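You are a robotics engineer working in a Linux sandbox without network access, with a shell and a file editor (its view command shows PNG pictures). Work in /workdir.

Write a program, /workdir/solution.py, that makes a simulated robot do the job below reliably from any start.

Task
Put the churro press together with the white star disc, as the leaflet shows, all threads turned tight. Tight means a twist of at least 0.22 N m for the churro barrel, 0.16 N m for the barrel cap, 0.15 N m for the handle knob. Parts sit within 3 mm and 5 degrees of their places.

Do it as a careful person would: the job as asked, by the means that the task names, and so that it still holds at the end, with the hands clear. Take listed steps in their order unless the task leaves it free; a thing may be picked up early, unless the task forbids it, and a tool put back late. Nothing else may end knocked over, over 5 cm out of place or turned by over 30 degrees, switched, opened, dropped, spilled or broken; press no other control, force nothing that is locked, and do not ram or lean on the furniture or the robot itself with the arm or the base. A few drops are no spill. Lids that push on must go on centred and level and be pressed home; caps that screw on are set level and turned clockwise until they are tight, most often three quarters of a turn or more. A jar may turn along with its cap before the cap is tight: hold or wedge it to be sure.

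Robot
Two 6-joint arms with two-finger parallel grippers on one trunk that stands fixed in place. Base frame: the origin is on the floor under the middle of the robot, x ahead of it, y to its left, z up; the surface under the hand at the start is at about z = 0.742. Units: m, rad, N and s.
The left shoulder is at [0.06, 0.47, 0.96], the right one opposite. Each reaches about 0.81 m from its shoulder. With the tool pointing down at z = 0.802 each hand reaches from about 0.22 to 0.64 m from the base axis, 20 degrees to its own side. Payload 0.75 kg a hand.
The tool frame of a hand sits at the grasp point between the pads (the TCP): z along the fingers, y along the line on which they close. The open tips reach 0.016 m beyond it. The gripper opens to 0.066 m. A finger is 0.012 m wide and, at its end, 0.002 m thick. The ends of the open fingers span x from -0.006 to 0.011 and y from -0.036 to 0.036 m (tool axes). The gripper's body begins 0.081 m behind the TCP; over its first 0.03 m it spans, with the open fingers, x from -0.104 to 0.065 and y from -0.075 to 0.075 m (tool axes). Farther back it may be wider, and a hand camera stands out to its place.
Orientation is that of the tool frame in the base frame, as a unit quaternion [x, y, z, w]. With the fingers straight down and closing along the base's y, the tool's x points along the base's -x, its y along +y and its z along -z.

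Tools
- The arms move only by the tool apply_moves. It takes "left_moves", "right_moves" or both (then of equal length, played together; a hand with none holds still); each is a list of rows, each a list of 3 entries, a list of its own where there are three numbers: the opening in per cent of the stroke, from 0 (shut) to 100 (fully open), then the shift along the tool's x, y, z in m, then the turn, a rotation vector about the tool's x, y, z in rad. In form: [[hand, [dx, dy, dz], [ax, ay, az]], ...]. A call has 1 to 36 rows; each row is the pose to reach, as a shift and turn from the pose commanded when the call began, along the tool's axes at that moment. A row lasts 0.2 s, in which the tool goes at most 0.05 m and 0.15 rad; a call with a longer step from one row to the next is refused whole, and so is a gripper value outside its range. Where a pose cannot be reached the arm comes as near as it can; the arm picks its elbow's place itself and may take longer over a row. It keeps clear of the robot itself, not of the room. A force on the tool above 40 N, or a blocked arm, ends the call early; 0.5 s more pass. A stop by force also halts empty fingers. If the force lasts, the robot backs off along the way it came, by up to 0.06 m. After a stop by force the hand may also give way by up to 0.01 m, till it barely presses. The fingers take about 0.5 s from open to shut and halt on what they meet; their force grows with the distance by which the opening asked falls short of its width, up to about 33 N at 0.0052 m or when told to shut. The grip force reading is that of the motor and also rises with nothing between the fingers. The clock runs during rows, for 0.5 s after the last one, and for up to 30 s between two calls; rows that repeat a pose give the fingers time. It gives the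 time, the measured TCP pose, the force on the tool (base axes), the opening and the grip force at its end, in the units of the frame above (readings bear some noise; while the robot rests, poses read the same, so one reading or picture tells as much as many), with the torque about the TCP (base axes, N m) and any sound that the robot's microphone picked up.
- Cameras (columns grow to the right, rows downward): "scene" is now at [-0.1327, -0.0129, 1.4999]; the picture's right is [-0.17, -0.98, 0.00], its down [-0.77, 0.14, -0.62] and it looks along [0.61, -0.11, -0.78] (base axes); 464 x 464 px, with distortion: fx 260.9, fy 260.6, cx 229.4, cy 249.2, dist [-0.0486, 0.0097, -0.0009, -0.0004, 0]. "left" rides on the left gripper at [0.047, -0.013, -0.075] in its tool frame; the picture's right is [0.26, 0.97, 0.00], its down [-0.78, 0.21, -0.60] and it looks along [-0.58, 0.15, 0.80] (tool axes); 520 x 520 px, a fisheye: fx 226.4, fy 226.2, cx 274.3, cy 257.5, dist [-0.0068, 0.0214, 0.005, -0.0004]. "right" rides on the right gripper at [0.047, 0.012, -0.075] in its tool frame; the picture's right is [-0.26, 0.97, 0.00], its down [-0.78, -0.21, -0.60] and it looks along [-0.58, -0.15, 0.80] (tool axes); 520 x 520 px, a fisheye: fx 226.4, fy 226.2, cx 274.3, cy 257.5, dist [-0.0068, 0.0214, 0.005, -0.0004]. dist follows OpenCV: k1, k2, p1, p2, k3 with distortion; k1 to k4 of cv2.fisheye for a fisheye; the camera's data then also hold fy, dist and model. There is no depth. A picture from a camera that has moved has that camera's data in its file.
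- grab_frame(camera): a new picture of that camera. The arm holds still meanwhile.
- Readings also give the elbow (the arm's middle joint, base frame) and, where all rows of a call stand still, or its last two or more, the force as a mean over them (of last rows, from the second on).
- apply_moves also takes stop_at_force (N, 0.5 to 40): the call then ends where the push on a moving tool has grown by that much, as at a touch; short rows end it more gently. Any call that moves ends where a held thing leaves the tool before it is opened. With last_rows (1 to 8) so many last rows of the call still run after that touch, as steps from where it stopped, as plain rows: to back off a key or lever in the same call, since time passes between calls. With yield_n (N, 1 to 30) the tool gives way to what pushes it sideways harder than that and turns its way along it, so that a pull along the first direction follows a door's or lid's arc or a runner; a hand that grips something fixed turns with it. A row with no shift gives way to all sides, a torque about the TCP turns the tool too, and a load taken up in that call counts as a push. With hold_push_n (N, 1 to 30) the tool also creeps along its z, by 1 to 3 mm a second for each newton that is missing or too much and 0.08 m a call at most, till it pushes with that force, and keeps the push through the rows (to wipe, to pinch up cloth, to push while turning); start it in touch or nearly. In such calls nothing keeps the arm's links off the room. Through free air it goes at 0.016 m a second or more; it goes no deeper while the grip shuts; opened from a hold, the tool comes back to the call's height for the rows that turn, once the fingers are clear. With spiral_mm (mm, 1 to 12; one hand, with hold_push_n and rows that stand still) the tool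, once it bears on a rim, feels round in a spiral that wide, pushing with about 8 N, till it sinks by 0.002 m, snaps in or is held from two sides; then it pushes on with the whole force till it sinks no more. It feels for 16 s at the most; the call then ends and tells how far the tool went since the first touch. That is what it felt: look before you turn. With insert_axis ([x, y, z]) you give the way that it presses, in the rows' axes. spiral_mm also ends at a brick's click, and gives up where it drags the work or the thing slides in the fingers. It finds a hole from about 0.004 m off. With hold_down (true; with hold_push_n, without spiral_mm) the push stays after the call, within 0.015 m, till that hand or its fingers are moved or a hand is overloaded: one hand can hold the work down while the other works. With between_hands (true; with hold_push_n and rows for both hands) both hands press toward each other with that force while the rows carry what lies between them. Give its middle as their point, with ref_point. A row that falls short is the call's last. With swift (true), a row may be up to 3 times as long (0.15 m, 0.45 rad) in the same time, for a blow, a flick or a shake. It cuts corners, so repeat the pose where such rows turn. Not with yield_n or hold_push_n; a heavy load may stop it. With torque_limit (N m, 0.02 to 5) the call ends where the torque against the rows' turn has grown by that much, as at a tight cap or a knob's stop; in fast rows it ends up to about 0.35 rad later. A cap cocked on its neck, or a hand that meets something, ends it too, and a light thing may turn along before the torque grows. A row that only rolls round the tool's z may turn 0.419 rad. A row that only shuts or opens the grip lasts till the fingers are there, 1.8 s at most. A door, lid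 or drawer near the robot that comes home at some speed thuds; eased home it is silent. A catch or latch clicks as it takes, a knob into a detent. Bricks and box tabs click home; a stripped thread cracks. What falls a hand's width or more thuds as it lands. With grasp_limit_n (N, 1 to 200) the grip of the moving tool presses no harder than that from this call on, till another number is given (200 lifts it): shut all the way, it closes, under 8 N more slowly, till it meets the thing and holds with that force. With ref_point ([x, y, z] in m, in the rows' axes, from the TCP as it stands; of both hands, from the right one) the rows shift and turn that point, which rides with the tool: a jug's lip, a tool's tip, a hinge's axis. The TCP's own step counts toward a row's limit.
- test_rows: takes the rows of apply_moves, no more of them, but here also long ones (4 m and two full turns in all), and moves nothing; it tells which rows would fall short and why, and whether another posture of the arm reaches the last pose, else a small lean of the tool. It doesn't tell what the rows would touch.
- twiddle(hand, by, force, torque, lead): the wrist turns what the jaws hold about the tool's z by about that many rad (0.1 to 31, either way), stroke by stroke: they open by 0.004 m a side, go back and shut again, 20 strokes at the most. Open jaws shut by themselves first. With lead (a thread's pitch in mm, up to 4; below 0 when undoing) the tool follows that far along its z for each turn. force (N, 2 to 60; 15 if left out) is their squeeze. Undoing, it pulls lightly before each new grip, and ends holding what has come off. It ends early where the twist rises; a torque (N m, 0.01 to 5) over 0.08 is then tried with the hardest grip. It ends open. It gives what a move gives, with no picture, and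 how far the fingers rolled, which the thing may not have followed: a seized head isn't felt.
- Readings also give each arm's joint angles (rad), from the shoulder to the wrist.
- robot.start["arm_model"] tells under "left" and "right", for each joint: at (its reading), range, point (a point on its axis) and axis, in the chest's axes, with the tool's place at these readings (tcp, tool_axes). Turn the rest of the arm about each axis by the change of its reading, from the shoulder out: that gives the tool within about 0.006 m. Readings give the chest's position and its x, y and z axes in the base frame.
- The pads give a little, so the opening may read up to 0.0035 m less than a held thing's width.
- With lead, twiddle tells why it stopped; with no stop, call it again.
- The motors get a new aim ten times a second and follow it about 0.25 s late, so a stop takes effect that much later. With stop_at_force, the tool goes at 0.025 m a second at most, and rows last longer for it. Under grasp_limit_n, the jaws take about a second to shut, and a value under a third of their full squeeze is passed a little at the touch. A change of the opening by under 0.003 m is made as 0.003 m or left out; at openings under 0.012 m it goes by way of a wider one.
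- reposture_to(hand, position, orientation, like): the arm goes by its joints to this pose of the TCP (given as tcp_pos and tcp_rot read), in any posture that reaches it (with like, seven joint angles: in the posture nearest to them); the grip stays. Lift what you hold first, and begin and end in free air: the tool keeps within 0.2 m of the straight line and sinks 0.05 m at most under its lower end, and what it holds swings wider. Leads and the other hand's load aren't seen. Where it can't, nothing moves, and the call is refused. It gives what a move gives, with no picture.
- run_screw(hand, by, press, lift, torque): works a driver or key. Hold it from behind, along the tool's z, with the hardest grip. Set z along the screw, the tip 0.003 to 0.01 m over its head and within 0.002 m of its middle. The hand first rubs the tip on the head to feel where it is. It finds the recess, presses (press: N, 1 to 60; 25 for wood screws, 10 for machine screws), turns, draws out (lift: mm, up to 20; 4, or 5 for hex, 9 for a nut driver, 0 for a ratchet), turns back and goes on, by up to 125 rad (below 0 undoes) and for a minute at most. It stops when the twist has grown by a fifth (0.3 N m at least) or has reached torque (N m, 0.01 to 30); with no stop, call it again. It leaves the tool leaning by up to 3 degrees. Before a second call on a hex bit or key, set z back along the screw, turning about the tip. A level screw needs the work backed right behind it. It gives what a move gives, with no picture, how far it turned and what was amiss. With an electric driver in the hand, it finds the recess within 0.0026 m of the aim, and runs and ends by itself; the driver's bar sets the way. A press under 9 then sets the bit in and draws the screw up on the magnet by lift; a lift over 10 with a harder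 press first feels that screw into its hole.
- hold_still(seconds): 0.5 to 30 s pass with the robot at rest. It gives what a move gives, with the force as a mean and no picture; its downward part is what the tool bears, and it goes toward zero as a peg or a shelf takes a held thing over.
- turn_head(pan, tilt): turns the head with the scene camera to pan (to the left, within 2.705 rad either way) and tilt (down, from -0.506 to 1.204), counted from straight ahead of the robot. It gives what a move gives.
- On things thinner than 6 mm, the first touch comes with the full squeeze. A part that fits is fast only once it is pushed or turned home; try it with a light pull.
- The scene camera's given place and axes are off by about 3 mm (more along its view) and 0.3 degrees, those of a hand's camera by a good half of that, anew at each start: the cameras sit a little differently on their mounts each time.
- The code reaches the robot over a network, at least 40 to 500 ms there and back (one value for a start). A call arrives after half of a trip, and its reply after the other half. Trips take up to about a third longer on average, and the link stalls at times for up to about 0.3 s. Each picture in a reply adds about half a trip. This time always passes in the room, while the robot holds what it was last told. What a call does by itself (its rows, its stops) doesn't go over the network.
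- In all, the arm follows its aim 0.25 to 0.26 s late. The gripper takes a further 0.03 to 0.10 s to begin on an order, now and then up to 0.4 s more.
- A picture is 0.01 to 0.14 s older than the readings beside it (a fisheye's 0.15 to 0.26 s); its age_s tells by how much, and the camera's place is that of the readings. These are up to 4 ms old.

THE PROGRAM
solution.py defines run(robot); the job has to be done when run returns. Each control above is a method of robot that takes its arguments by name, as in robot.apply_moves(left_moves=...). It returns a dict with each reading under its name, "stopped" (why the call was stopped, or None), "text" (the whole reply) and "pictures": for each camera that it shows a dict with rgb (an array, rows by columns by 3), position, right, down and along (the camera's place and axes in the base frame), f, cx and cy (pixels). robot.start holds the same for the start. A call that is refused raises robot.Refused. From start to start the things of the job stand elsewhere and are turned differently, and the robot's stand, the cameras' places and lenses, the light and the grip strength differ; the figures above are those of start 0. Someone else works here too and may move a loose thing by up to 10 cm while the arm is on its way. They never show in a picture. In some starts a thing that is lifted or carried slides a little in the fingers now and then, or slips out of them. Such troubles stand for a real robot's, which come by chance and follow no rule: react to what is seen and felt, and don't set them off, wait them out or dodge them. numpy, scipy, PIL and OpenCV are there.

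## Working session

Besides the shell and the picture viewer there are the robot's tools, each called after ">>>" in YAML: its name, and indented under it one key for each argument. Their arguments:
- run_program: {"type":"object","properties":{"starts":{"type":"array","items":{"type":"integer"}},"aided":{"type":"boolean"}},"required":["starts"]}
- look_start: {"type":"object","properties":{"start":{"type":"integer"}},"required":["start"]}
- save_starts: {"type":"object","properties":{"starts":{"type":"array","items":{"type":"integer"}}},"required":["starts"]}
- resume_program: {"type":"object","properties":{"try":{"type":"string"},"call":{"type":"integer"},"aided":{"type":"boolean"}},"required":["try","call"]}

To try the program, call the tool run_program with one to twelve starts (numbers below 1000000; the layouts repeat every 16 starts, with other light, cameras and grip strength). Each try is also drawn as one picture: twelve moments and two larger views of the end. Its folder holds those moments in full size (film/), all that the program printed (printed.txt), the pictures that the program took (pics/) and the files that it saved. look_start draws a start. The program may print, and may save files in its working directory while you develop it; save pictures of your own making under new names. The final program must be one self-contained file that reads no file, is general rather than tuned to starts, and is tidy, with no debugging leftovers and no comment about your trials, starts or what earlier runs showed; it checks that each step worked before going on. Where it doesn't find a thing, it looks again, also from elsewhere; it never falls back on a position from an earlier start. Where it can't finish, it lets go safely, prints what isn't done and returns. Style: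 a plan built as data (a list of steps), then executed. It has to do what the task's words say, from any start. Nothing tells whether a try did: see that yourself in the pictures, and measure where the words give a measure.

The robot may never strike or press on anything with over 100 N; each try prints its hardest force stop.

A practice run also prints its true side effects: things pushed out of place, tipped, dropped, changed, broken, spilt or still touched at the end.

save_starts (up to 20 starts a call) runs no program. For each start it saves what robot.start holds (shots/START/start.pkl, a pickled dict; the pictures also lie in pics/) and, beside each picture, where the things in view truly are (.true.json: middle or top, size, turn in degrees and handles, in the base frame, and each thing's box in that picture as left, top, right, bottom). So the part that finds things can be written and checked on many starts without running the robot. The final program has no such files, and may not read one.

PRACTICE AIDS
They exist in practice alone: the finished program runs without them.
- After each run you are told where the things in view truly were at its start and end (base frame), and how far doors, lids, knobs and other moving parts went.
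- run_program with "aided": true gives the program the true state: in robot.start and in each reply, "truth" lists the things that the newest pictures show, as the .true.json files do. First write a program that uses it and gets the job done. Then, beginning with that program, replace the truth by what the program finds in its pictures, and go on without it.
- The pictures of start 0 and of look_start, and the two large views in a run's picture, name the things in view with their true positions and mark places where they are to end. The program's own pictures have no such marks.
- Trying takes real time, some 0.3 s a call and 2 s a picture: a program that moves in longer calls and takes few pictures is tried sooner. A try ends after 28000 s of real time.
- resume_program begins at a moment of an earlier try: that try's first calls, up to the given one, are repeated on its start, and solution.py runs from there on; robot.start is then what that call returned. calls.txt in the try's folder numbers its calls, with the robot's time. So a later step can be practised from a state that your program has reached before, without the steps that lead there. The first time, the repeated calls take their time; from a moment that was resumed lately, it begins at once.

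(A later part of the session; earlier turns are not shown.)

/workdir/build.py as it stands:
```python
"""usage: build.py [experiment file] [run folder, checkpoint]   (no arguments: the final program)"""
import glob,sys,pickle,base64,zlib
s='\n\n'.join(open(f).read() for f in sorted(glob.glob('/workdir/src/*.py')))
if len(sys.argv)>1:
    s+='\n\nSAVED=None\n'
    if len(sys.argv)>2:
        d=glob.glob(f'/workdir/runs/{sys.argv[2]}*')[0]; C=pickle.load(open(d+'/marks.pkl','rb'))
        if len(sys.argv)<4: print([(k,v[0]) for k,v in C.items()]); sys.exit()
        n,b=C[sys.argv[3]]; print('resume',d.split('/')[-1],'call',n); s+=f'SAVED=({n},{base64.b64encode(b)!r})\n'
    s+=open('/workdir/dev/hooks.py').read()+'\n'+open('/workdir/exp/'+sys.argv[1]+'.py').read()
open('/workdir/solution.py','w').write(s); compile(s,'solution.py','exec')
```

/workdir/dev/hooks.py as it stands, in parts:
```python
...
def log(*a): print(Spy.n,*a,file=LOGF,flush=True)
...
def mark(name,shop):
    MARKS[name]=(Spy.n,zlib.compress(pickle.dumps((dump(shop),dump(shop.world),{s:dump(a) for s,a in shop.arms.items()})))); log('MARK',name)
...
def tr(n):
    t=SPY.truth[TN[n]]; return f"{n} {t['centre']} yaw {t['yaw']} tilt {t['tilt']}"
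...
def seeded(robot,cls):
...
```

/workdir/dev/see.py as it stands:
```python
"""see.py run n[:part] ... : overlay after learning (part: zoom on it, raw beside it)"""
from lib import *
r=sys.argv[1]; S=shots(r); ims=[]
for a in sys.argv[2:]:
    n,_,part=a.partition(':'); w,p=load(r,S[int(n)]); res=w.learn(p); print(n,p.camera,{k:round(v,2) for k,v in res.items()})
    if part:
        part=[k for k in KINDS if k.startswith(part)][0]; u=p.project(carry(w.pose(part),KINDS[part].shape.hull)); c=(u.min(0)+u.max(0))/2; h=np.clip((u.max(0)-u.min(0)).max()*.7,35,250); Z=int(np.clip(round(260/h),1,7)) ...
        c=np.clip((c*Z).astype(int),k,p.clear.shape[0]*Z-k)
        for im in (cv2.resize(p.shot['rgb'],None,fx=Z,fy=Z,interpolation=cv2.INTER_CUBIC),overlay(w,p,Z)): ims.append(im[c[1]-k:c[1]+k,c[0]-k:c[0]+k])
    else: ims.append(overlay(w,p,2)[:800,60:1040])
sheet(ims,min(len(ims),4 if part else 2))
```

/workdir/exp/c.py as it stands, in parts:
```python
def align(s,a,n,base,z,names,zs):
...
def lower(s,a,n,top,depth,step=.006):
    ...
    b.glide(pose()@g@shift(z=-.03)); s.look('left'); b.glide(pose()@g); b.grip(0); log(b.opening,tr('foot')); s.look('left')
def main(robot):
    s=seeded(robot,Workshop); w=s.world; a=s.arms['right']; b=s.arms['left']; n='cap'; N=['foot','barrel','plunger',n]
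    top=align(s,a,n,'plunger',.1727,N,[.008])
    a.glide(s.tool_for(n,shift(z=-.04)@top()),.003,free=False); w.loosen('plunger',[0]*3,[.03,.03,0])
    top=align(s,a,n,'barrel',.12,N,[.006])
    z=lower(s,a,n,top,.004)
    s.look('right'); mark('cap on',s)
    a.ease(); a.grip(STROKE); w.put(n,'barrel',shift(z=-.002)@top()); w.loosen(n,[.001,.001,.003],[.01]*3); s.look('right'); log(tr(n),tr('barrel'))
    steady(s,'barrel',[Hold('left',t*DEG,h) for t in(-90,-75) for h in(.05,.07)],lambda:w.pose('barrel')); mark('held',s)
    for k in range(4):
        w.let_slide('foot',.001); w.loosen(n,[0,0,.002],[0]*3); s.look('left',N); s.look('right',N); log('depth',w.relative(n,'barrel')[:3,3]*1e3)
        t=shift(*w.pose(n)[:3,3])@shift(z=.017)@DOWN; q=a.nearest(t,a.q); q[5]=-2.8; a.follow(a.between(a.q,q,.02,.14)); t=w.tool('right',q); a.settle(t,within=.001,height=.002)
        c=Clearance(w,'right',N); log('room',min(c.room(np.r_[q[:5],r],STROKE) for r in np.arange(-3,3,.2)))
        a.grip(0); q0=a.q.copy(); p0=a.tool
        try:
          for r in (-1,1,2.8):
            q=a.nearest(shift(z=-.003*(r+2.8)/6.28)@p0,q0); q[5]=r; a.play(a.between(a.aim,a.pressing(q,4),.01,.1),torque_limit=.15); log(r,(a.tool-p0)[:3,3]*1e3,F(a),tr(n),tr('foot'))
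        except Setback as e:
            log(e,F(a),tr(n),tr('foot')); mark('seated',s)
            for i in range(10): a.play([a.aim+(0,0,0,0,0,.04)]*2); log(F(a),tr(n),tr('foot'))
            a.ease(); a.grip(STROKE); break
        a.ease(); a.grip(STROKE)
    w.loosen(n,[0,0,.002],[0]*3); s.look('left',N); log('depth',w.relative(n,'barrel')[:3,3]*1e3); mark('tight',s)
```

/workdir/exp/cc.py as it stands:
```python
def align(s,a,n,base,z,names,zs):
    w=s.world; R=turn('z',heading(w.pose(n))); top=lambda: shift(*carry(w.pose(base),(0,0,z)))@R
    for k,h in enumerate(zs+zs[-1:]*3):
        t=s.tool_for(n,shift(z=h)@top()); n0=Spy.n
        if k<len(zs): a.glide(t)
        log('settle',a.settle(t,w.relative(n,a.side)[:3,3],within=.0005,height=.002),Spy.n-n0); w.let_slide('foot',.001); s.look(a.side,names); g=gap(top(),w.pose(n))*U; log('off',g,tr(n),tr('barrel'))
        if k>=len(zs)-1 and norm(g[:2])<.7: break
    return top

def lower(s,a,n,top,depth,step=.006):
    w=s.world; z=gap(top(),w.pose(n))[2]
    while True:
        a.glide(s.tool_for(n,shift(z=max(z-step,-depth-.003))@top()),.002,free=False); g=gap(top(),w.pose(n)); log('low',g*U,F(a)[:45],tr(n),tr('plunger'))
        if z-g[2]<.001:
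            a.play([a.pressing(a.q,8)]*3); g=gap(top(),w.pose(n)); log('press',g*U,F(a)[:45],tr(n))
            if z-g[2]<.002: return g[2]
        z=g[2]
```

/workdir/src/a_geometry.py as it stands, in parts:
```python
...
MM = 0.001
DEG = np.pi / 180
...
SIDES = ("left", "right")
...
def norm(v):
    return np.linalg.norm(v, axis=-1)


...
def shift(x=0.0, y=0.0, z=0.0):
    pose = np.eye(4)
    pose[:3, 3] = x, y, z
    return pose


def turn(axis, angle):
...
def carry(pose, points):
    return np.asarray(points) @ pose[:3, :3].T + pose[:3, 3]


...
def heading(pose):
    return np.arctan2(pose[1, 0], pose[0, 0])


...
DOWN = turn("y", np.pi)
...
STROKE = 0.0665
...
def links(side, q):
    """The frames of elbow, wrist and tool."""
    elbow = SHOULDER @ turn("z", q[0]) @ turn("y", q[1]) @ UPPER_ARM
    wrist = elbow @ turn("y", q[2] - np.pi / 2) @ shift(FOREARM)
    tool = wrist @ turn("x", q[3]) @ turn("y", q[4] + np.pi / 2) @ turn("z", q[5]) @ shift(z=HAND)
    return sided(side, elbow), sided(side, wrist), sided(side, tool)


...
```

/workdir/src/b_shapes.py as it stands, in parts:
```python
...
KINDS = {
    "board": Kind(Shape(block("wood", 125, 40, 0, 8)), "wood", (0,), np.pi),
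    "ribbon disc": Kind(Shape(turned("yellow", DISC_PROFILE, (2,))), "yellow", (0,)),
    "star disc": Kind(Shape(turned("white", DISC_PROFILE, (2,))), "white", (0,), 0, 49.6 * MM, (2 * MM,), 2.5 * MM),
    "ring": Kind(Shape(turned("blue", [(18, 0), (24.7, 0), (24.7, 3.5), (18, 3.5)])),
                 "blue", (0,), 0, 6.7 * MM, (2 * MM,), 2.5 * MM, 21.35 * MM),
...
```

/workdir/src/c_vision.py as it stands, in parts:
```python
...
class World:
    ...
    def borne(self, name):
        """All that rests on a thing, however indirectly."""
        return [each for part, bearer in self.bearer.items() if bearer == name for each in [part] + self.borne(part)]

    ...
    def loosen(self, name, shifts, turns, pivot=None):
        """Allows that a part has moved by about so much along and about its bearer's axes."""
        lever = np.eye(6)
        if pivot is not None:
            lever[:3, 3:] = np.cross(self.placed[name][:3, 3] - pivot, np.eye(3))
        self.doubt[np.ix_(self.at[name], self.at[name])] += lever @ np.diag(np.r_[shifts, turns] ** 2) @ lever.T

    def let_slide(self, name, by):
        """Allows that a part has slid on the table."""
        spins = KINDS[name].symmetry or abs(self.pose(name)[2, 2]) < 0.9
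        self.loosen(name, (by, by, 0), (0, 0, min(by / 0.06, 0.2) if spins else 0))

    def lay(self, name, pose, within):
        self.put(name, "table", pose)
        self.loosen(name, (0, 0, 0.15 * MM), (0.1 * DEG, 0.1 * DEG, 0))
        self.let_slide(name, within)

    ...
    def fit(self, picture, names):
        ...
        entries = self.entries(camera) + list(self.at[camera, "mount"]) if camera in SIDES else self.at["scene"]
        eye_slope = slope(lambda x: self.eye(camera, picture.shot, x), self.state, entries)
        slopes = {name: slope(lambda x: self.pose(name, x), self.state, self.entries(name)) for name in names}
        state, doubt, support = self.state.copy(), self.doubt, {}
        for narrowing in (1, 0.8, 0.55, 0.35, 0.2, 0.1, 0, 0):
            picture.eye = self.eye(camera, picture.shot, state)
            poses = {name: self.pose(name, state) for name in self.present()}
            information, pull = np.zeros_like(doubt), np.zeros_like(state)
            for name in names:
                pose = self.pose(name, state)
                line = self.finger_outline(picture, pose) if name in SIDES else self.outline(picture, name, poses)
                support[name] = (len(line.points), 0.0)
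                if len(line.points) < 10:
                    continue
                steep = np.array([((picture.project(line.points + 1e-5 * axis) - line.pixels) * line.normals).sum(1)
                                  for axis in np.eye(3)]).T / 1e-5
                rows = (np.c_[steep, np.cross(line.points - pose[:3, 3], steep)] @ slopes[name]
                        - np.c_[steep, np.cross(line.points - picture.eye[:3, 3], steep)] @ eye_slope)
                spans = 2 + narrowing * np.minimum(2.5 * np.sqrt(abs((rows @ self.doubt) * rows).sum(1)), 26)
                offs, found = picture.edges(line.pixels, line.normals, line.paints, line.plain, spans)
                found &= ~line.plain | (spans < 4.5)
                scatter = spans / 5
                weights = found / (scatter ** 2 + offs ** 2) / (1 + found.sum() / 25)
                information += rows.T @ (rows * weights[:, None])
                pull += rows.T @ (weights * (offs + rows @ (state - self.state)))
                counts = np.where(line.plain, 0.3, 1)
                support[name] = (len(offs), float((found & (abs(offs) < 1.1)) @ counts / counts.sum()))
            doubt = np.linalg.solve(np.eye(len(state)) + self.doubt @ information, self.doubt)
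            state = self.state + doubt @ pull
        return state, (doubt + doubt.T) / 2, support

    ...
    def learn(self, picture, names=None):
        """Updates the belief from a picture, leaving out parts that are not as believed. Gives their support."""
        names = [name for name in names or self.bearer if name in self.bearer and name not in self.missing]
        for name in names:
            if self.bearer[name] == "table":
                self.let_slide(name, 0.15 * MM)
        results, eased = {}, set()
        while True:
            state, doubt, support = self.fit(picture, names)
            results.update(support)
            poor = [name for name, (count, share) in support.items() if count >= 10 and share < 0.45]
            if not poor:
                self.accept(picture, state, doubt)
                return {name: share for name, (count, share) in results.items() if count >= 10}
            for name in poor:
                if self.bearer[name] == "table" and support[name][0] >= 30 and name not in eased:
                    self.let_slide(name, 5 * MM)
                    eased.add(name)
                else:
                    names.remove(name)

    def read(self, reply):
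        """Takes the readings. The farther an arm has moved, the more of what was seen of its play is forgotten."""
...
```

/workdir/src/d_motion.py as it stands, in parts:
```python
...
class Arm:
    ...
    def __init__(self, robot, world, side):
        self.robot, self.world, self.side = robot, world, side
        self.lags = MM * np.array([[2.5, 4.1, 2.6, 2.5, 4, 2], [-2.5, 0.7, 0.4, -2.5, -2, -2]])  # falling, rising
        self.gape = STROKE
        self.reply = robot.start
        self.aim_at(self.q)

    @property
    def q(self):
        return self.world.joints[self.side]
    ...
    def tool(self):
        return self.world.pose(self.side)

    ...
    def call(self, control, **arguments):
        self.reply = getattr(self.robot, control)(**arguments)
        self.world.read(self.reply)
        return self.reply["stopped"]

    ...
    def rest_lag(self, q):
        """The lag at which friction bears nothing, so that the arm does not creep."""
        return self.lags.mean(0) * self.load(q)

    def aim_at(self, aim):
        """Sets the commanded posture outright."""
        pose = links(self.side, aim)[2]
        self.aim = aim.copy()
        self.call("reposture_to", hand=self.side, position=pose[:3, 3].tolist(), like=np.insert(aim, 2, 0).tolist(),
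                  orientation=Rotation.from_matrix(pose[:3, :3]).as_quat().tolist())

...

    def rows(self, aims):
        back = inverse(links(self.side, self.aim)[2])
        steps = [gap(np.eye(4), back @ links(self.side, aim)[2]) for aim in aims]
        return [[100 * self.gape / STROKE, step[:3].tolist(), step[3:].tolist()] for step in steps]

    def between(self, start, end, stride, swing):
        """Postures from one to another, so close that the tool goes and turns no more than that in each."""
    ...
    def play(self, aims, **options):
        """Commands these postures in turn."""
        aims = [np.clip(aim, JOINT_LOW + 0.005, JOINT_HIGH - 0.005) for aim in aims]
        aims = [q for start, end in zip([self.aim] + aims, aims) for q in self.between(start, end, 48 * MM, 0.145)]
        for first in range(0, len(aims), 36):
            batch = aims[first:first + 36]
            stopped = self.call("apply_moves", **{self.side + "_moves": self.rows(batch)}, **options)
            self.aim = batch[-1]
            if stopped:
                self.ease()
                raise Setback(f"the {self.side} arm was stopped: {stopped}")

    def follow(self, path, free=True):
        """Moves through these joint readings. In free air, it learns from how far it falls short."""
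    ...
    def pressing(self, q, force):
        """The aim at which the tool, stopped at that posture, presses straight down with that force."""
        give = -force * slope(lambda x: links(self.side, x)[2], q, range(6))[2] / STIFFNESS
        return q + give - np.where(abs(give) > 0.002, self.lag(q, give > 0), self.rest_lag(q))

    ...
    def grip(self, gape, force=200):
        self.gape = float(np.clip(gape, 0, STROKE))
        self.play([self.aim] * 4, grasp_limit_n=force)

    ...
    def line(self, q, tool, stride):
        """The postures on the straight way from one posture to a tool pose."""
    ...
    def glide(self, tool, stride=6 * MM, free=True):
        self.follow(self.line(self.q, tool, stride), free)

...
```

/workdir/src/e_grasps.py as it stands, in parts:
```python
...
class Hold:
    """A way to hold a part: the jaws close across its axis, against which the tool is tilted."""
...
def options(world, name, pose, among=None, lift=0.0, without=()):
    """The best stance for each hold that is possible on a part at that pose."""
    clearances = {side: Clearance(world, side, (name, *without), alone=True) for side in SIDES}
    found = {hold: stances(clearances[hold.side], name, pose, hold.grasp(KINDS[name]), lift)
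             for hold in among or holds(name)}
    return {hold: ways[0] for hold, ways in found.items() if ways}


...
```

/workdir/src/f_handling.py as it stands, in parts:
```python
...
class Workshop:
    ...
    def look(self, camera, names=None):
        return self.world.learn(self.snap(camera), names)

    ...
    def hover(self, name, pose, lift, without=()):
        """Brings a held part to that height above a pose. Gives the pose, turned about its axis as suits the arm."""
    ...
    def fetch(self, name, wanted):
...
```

```bash
cd /workdir/dev && python see.py 024 374 336:cap && cp v.png v1.png
```

```text
374 left {'foot': 0.46, 'barrel': 0.93, 'cap': 0.26, 'handle': 0.59}
336 right {'board': 0.94, 'ribbon disc': 0.78, 'foot': 0.76, 'barrel': 0.9, 'plunger': 0.31, 'cap': 0.1, 'handle': 0.62, 'knob': 1.0}
```

View /workdir/dev/v1.png

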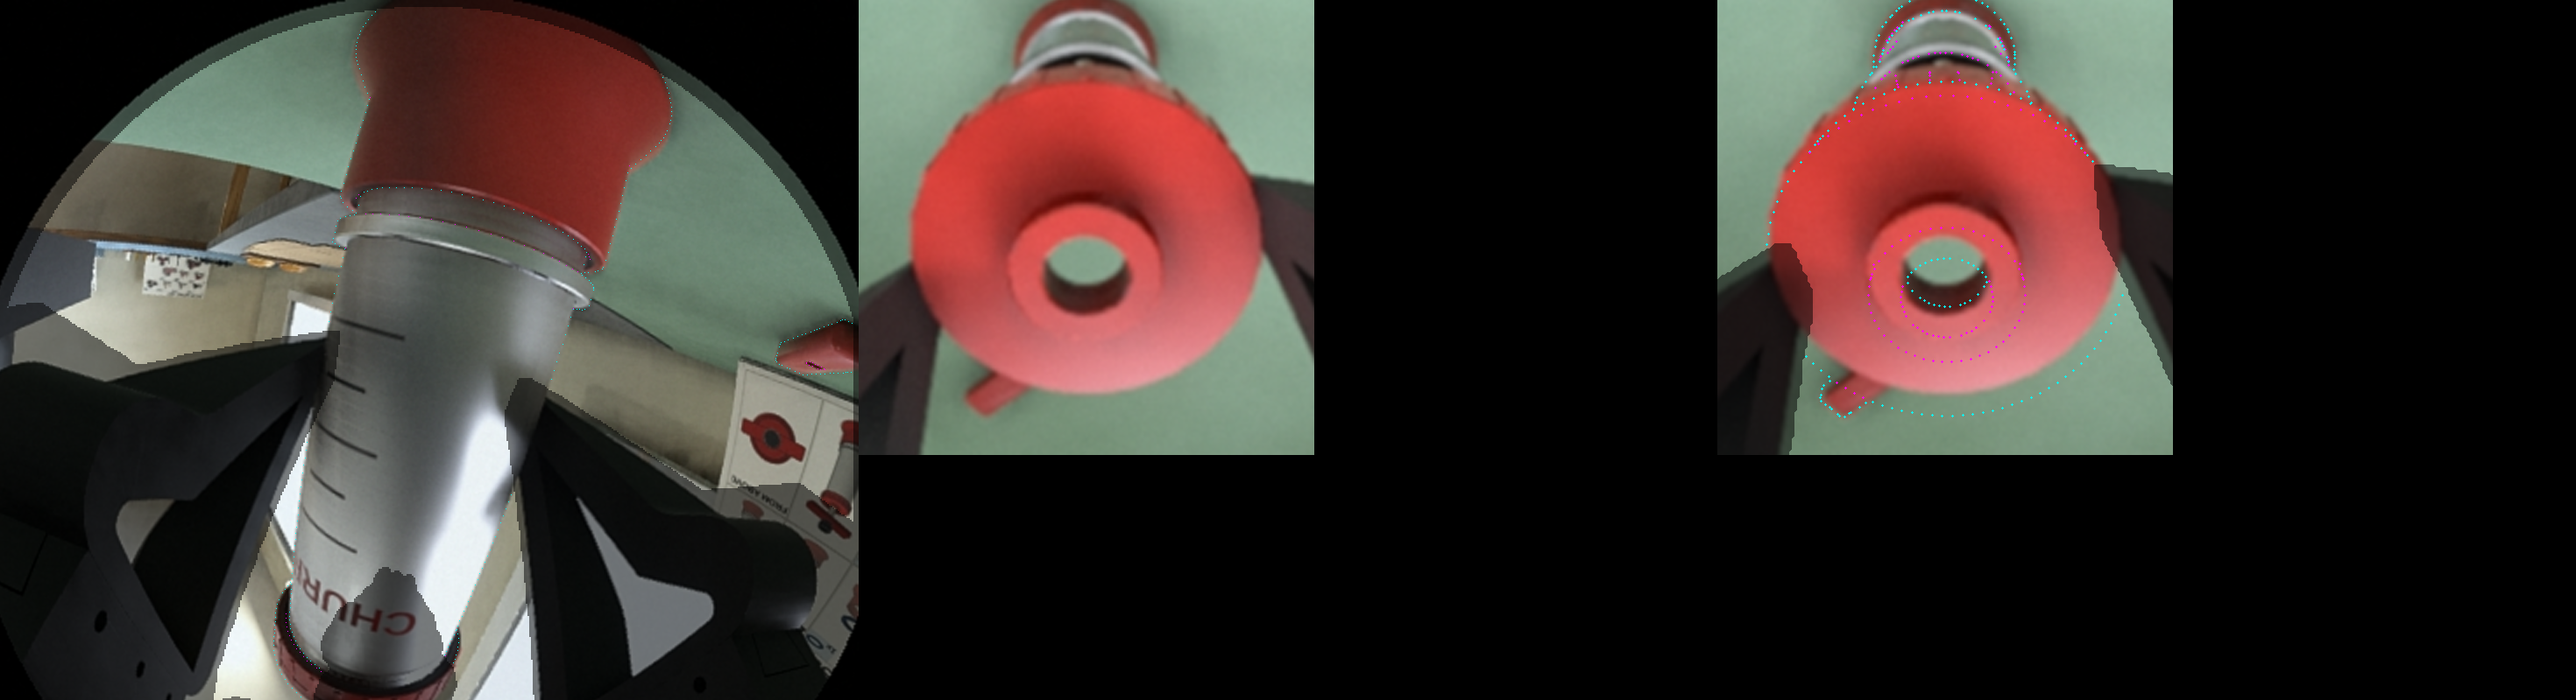

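```bash
cd /workdir && python - <<'E'
s=open('src/d_motion.py').read()
s=s.replace('''        self.aim_at(self.q)

    @property
    def q''','''        self.rest()

    @property
    def q''')
a=s.index('    def aim_at(self'); b=s.index('    def rows(self')
s=s[:a]+'''    def rest(self):
        """Commands the posture that the arm is in, whatever was commanded before."""
        self.aim = self.q - self.rest_lag(self.q)
        pose = links(self.side, self.aim)[2]
        try:
            self.call("reposture_to", hand=self.side, position=pose[:3, 3].tolist(),
                      orientation=Rotation.from_matrix(pose[:3, :3]).as_quat().tolist(),
                      like=np.insert(self.aim, 2, 0).tolist())
        except self.robot.Refused:
            self.aim = self.q.copy()  # after a stop, the measured pose is the commanded one
            self.ease()

    def ease(self):
        """Stops pressing."""
        self.play([self.q - self.rest_lag(self.q)])

'''+s[b:]
s=s.replace('''                self.ease()
                raise''','''                self.rest()
                raise''')
open('src/d_motion.py','w').write(s)
s=open('src/c_vision.py').read()
s=s.replace('''    def lay(self''','''    def unsettle(self, name, by):
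        """Allows that a part has moved by about so much, in the ways that its bearer leaves free."""
        if self.bearer[name] == "table":
            self.let_slide(name, by)
        elif self.bearer[name] in SIDES:
            self.loosen(name, (by, by / 10, by), (5 * by, 25 * by, 5 * by), (0, 0, 10 * MM))
        else:
            self.loosen(name, (by / 4, by / 4, by), (6 * by, 6 * by, 30 * by * bool(KINDS[name].symmetry)))

    def lay(self''')
s=s.replace('''        for name in names:
            if self.bearer[name] == "table":
                self.let_slide(name, 0.15 * MM)
''','''        for name in names:
            self.unsettle(name, (0.6 if self.bearer[name] in SIDES else 0.15) * MM)
''')
s=s.replace('''                if self.bearer[name] == "table" and support[name][0] >= 30 and name not in eased:
                    self.let_slide(name, 5 * MM)''','''                if support[name][0] >= 30 and name not in eased:
                    self.unsettle(name, 4 * MM)''')
s=s.replace('''                spans = 2 + narrowing * np.minimum(''','''                blur = np.hypot(1, 0.35 * MM * norm(steep))  # in pixels, with the error of the shape itself
                spans = 1.9 * blur + narrowing * np.minimum(''')
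s=s.replace("found &= ~line.plain | (spans < 4.5)","found &= ~line.plain | (spans < 4 * blur)").replace("(abs(offs) < 1.1)","(abs(offs) < blur)")
open('src/c_vision.py','w').write(s)
s=open('exp/c.py').read()
a=s.index("    top=align(s,a,n,'plunger'"); b=s.index("    for k in range(4)")
open('exp/cc.py','w').write(s[:s.index('def main')])
s=s[:a]+s[b:]
s=s.replace("s.look('left',N); s.look('right',N)","s.look('right',N)").replace("s.look('left',N); log('depth'","s.look('right',N); log('depth'")
s+='''    n='plunger'; w.unsettle(n,.003); a.gape=.022; a.glide(shift(z=.055)@a.tool); q=a.q.copy(); q[5]=0; a.follow(a.between(a.q,q,.02,.14)); s.look('right',N)
    a.glide(w.pose(n)@shift(z=.151+.016)@turn('z',heading(a.tool@DOWN)-heading(w.pose(n)))@DOWN@shift(x=-.002)); s.look('right',N)
    for k in range(3):
        a.grip(0); log(a.opening,heading(a.tool)/DEG,tr(n)); a.grip(.02); a.follow([a.q+(0,0,0,0,0,.6)])
    mark('square',s)
'''
open('exp/c.py','w').write(s)
E
python build.py c 024_start8 "held"; cat > lg <<'E'
#!/bin/bash
d=$(ls -d /workdir/runs/${1}* | tail -1); tr -s ' ' < $d/log.txt | sed -E "s/(${X:-boar|ribb}):[^]]*\] ?//g; s/tau \[[^]]*\]//" | cut -c1-${W:-220}
E
```

```text
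resume 024_start8 call 373
```

>>> resume_program:
  try: "024_start8"
  call: 373
  aided: true

```text
start 8: the program ran to its end; ended at 831 s after 53 calls; force stops 0; side effects: churro barrel is still touched; churro cap is still touched; picture: runs/025_start8/film.png
truly, at the start (base frame, m): churro press foot middle [0.35, -0.151, 0.751], turned 35.0 degrees; star disc middle [0.409, 0.214, 0.754], turned 100.0 degrees; sealing ring middle [0.325, 0.199, 0.753], turned 100.0 degrees; plunger middle [0.412, 0.092, 0.82], turned 81.0 degrees; cross handle middle [0.517, -0.086, 0.741], turned 161.0 degrees; churro barrel middle [0.504, 0.07, 0.76], turned -19.0 degrees; barrel cap middle [0.299, 0.08, 0.743], turned 175.0 degrees; handle knob middle [0.245, -0.155, 0.743], turned 70.0 degrees; disc board middle [0.409, 0.214, 0.742], turned -80.0 degrees; ribbon disc middle [0.492, 0.23, 0.754], turned 100.0 degrees; clamp bar middle [0.483, 0.329, 0.74], turned -90.0 degrees; leaflet middle [0.731, 0.068, 0.866], turned -75.0 degrees; hoof yoke middle [0.493, 0.404, 0.769], turned -90.0 degrees
truly, at the end (base frame, m): churro press foot middle [0.311, -0.114, 0.781], turned -8.0 degrees; plunger middle [0.321, -0.129, 0.876], turned -59.0 degrees; cross handle middle [0.517, -0.086, 0.741], turned 161.0 degrees; churro barrel middle [0.318, -0.125, 0.85], turned 92.0 degrees; barrel cap middle [0.324, -0.135, 0.91], turned 2.0 degrees; handle knob middle [0.245, -0.155, 0.743], turned 70.0 degrees; disc board middle [0.409, 0.215, 0.742], turned -80.0 degrees; ribbon disc middle [0.492, 0.23, 0.754], turned 100.0 degrees; leaflet middle [0.731, 0.068, 0.866], turned -75.0 degrees
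```

```bash
cd /workdir && X='boar|ribb|hand|knob' W=300 ./lg
```

```text
373 restored 0.0009766350891553532
374 see r h735.6 foot:0.88[-1 -4 2] barr:1.00[-1 -4 1] plun:0.57[-1 -4 0] cap:0.84[-2 -4 2]
374 depth [ -0.8 0.3 119.5]
376 room 0.001029924734470401
378 -1 [-0.3 0.41 -1.09] F [ 0.1 -0.1 2.3 0.27 -0.27 0.05]  lag [ 2. -18. -10. -2. -1. -7.] cap [0.34, -0.15, 0.888] yaw 64.0 tilt 0 foot [0.34, -0.15, 0.751] yaw 156.0 tilt 0
379 1 [-0.55 0.24 -2.09] F [3.1 2.1 1.8 0.38 0.07 0. ]  lag [ -0. -18. -10. 3. 0. -5.] cap [0.34, -0.15, 0.887] yaw -51.0 tilt 0 foot [0.34, -0.15, 0.751] yaw 156.0 tilt 0
380 2.8 [-0.44 -0.07 -2.99] F [-0.5 1.6 6.5 0.06 0.03 0.05]  lag [ 1. -18. -9. 0. -1. -11.] cap [0.34, -0.15, 0.886] yaw -154.0 tilt 0 foot [0.34, -0.15, 0.751] yaw 156.0 tilt 0
383 see r h735.6 foot:0.65[-0 -4 2] barr:0.90[-1 -4 1] plun:0.65[-2 -5 4] cap:0.86[-2 -4 3]
383 depth [ -0.75 0.31 116.77]
387 room -0.0003860773777796516
389 -1 [ 0.83 -0.02 -0.32] F [-0.1 0. 4.1 0.26 -0.39 0.02]  lag [ 1. -19. -11. -5. -1. -11.] cap [0.341, -0.149, 0.886] yaw 104.0 tilt 1 foot [0.34, -0.151, 0.752] yaw 157.0 tilt 1
390 1 [-0.67 -0.59 -1.82] F [-2.8 -2.2 6. 0.22 -0.23 0.05]  lag [ 2. -21. -6. -3. -2. -10.] cap [0.341, -0.15, 0.884] yaw -11.0 tilt 0 foot [0.34, -0.15, 0.752] yaw 156.0 tilt 0
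391 2.8 [-0.26 0.21 -2.62] F [-0.2 -0.8 5.1 0.06 0.13 0.02]  lag [ 2. -18. -11. -3. 2. -6.] cap [0.34, -0.15, 0.883] yaw -114.0 tilt 0 foot [0.34, -0.151, 0.752] yaw 156.0 tilt 0
394 see r h735.6 foot:0.66[-0 -4 1] barr:0.79[-0 -4 1] plun:0.56[-1 -5 4] cap:0.92[-1 -4 3]
394 depth [ -0.69 0.29 114.27]
396 room -0.0007606799463021601
398 > apply_moves stopped in row 13 (right hand): the torque grew by the amount asked; the commanded pose is now the measured one
399 the right arm was stopped: stopped in row 13 (right hand): the torque grew by the amount asked; the commanded pose is now the measured one F [-1.1 -0.8 1.1 0.22 -0.07 -0.03]  lag [-0. -0. 0. -0. 0. 2.] cap [0.341, -0.149, 0.883] yaw 177.0 tilt 1 foot [0.34, -0.151, 0.752] yaw 156.0 tilt 1
399 MARK seated
400 F [ 0.2 -0.7 2.7 -0.12 0.19 0.29]  lag [ -0. -0. 0. -0. 0. -37.] cap [0.341, -0.149, 0.883] yaw 177.0 tilt 1 foot [0.34, -0.151, 0.752] yaw 156.0 tilt 1
401 F [ 2.1 1.1 2.3 -0.14 0.26 0.27]  lag [ 1. -0. 0. -2. -1. -33.] cap [0.341, -0.149, 0.883] yaw 174.0 tilt 1 foot [0.34, -0.151, 0.752] yaw 156.0 tilt 1
402 F [1.3 1.8 1. 0. 0.11 0.33]  lag [ 2. -0. 0. -5. -1. -33.] cap [0.341, -0.149, 0.883] yaw 172.0 tilt 1 foot [0.341, -0.151, 0.752] yaw 156.0 tilt 1
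403 F [ 0.5 0. -3.1 0.08 -0.21 0.33]  lag [ 2. -0. 0. -5. -1. -43.] cap [0.341, -0.149, 0.883] yaw 170.0 tilt 1 foot [0.341, -0.151, 0.752] yaw 156.0 tilt 1
404 F [ 1.5 0. -2.2 -0.02 -0.14 0.37]  lag [ 2. -0. 0. -5. -1. -40.] cap [0.341, -0.149, 0.883] yaw 168.0 tilt 1 foot [0.341, -0.151, 0.752] yaw 156.0 tilt 1
405 F [-0.1 -1.7 -3.5 0.14 -0.23 0.44]  lag [ 2. -0. -0. -5. -0. -48.] cap [0.341, -0.149, 0.883] yaw 166.0 tilt 1 foot [0.341, -0.151, 0.752] yaw 156.0 tilt 1
406 F [-0.4 -1.2 -1.8 0.07 -0.12 0.49]  lag [ 4. 0. -0. -5. -0. -55.] cap [0.341, -0.149, 0.883] yaw 164.0 tilt 1 foot [0.34, -0.15, 0.752] yaw 155.0 tilt 1
407 F [-0.2 0.3 -2.2 0.1 -0.13 0.28]  lag [ 5. 0. 0. -3. -0. -37.] cap [0.34, -0.148, 0.883] yaw 161.0 tilt 1 foot [0.339, -0.149, 0.752] yaw 151.0 tilt 1
408 F [ 1.6 2.9 -1.2 -0.04 0.16 0.39]  lag [ 7. 0. 0. -3. -1. -44.] cap [0.34, -0.147, 0.883] yaw 159.0 tilt 1 foot [0.339, -0.149, 0.752] yaw 149.0 tilt 1
409 F [-1.7 -1.3 -1.1 0.1 -0.18 0.47]  lag [ 7. -0. 1. -2. -0. -58.] cap [0.34, -0.147, 0.883] yaw 158.0 tilt 1 foot [0.338, -0.148, 0.752] yaw 148.0 tilt 1
412 see r h735.7 foot:0.93[1 -5 2] barr:0.93[0 -5 -0] cap:0.86[-1 -6 3]
412 depth [ -0.63 0.27 113.61]
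412 MARK tight
415 see r h735.7 foot:0.09[11 -19 -30] barr:0.04[11 -14 -32] plun:0.34[10 -14 -28] cap:0.22[10 -11 -29]
417 see r h735.7 foot:0.01[8 -21 -27] barr:0.08[7 -17 -29] plun:0.32[6 -16 -25] cap:0.27[6 -13 -26]
418 0.0562 -125.25407131689015 plunger [0.332, -0.138, 0.877] yaw 32.0 tilt 3
421 0.0562 -156.34975835898473 plunger [0.329, -0.135, 0.877] yaw 2.0 tilt 4
424 0.0562 172.10084836296525 plunger [0.327, -0.133, 0.876] yaw -29.0 tilt 5
426 MARK square
426 cpu 2.2976895500000003
```

```bash
cd /workdir && cp exp/cc.py exp/c.py && cat >> exp/c.py <<'E'
def main(robot):
    s=seeded(robot,Workshop); w=s.world; a=s.arms['right']; b=s.arms['left']; N=['foot','barrel','plunger','cap']
    b.grip(STROKE); b.glide(b.tool@shift(z=-.07),.012)
    n='plunger'; w.unsettle(n,.003); w.let_slide('foot',.002); a.glide(shift(z=.065)@a.tool); q=a.q.copy(); q[5]=0; a.follow(a.between(a.q,q,.02,.14)); s.look('right',N); a.gape=.024
    a.glide(shift(*carry(w.pose(n),(0,0,.151+.016)))@turn('z',heading(a.tool@DOWN))@DOWN@shift(x=-.002)); s.look('right',N); log(heading(a.tool)/DEG,tr(n))
    for k in range(3):
        a.grip(0); log(a.opening,heading(a.tool)/DEG,tr(n),tr('foot')); a.grip(.02)
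        if k<2: a.follow([a.q+(0,0,0,0,0,(.7,.3)[k])])
    h=heading(a.tool); a.glide(shift(z=.04)@a.tool); p=w.pose(n); w.placed[n]=w.placed[n]@turn('z',h-heading(p))
    mark('square',s)
    n='handle'; seat=w.pose('plunger')@shift(z=.147); press=w.borne('foot')+['foot']
    a=s.fetch(n,options(w,n,seat,[Hold('right',0,.007)],.05,press))
    s.hover(n,seat,.05,press); s.look('right'); log(tr(n),tr('plunger')); mark('over handle',s)
    top=align(s,a,n,'plunger',.1727,N+[n],[.005])
    z=lower(s,a,n,top,.027)
    s.look('right'); mark('handle on',s)
E
python build.py c 025_start8 "tight"
```

```text
resume 025_start8 call 412
```

>>> resume_program:
  try: "025_start8"
  call: 412
  aided: true

```text
start 8: the program ran to its end; ended at 854 s after 26 calls; force stops 0; side effects: churro handle is still touched; picture: runs/026_start8/film.png
truly, at the start (base frame, m): churro press foot middle [0.35, -0.151, 0.751], turned 35.0 degrees; star disc middle [0.409, 0.214, 0.754], turned 100.0 degrees; sealing ring middle [0.325, 0.199, 0.753], turned 100.0 degrees; plunger middle [0.412, 0.092, 0.82], turned 81.0 degrees; cross handle middle [0.517, -0.086, 0.741], turned 161.0 degrees; churro barrel middle [0.504, 0.07, 0.76], turned -19.0 degrees; barrel cap middle [0.299, 0.08, 0.743], turned 175.0 degrees; handle knob middle [0.245, -0.155, 0.743], turned 70.0 degrees; disc board middle [0.409, 0.214, 0.742], turned -80.0 degrees; ribbon disc middle [0.492, 0.23, 0.754], turned 100.0 degrees; clamp bar middle [0.483, 0.329, 0.74], turned -90.0 degrees; leaflet middle [0.731, 0.068, 0.866], turned -75.0 degrees; hoof yoke middle [0.493, 0.404, 0.769], turned -90.0 degrees
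truly, at the end (base frame, m): churro press foot middle [0.339, -0.147, 0.751], turned 139.0 degrees; plunger middle [0.339, -0.147, 0.848], turned 85.0 degrees; cross handle middle [0.517, -0.085, 0.773], turned 161.0 degrees; churro barrel middle [0.339, -0.147, 0.821], turned -120.0 degrees; barrel cap middle [0.339, -0.147, 0.883], turned 149.0 degrees; handle knob middle [0.245, -0.155, 0.743], turned 70.0 degrees; ribbon disc middle [0.492, 0.23, 0.754], turned 100.0 degrees; disc board middle [0.409, 0.215, 0.742], turned -80.0 degrees; leaflet middle [0.731, 0.068, 0.866], turned -75.0 degrees; clamp bar middle [0.483, 0.329, 0.74], turned -90.0 degrees; hoof yoke middle [0.493, 0.404, 0.769], turned -90.0 degrees
raise Setback(f"the {name} cannot be brought to its place as it is held")
<run_path>.Setback: the handle cannot be brought to its place as it is held
```

```bash
cd /workdir && X='boar|ribb|knob' W=300 ./lg
```

```text
412 restored 0.0008903452262419842
417 see r h735.6 foot:1.00[-1 -5 2] barr:0.92[-1 -5 1] plun:0.72[-1 -5 3] cap:0.94[-2 -5 2]
419 see r h735.6 foot:0.94[-1 -5 2] barr:0.93[-1 -5 1] plun:0.69[-1 -4 1] cap:0.89[-2 -5 2]
419 -129.52925795291864 plunger [0.338, -0.148, 0.848] yaw 97.0 tilt 0
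420 0.01 -129.46779301421518 plunger [0.339, -0.149, 0.848] yaw 97.0 tilt 0 foot [0.338, -0.148, 0.751] yaw 148.0 tilt 0
423 0.007 -169.6763058741155 plunger [0.339, -0.148, 0.848] yaw 99.0 tilt 0 foot [0.338, -0.148, 0.751] yaw 150.0 tilt 0
426 0.007 173.17581186470449 plunger [0.339, -0.147, 0.848] yaw 85.0 tilt 0 foot [0.339, -0.147, 0.751] yaw 139.0 tilt 0
428 MARK square
428 fetch handle Hold(side='right', tilt=-0.2617993877991494, height=0.007, aside=0.0) [ 0.37 -0.01 0.74]
429 > apply_moves left hand out of reach, approached as far as the arm can: row 10 (row 10: the arm can't take that pose from this posture; short by 0.013 m and 0.017 rad)
432 see r h735.7 hand:0.86[2 -8 2]
434 see r h735.7 hand:0.95[2 -8 2]
436 handle opening 0.0215 33.3
438 see r h735.7 hand:0.96[1 -9 1]
438 Traceback (most recent call last):
 File "solution.py", line 1262, in run
 try: main(SPY)
 ~~~~^^^^^
 File "solution.py", line 1332, in main
 a=s.fetch(n,options(w,n,seat,[Hold('right',0,.007)],.05,press))
 File "solution.py", line 1214, in fetch
 self.set_down(name, station)
 ~~~~~~~~~~~~~^^^^^^^^^^^^^^^
 File "solution.py", line 1195, in set_down
 pose = inverse(world.pose("table")) @ self.hover(name, pose, 25 * MM)
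 ~~~~~~~~~~^^^^^^^^^^^^^^^^^^^^^
 File "solution.py", line 1185, in hover
 raise Setback(f"the {name} cannot be brought to its place as it is held")
<run_path>.Setback: the handle cannot be brought to its place as it is held

438 cpu 1.50200601
```

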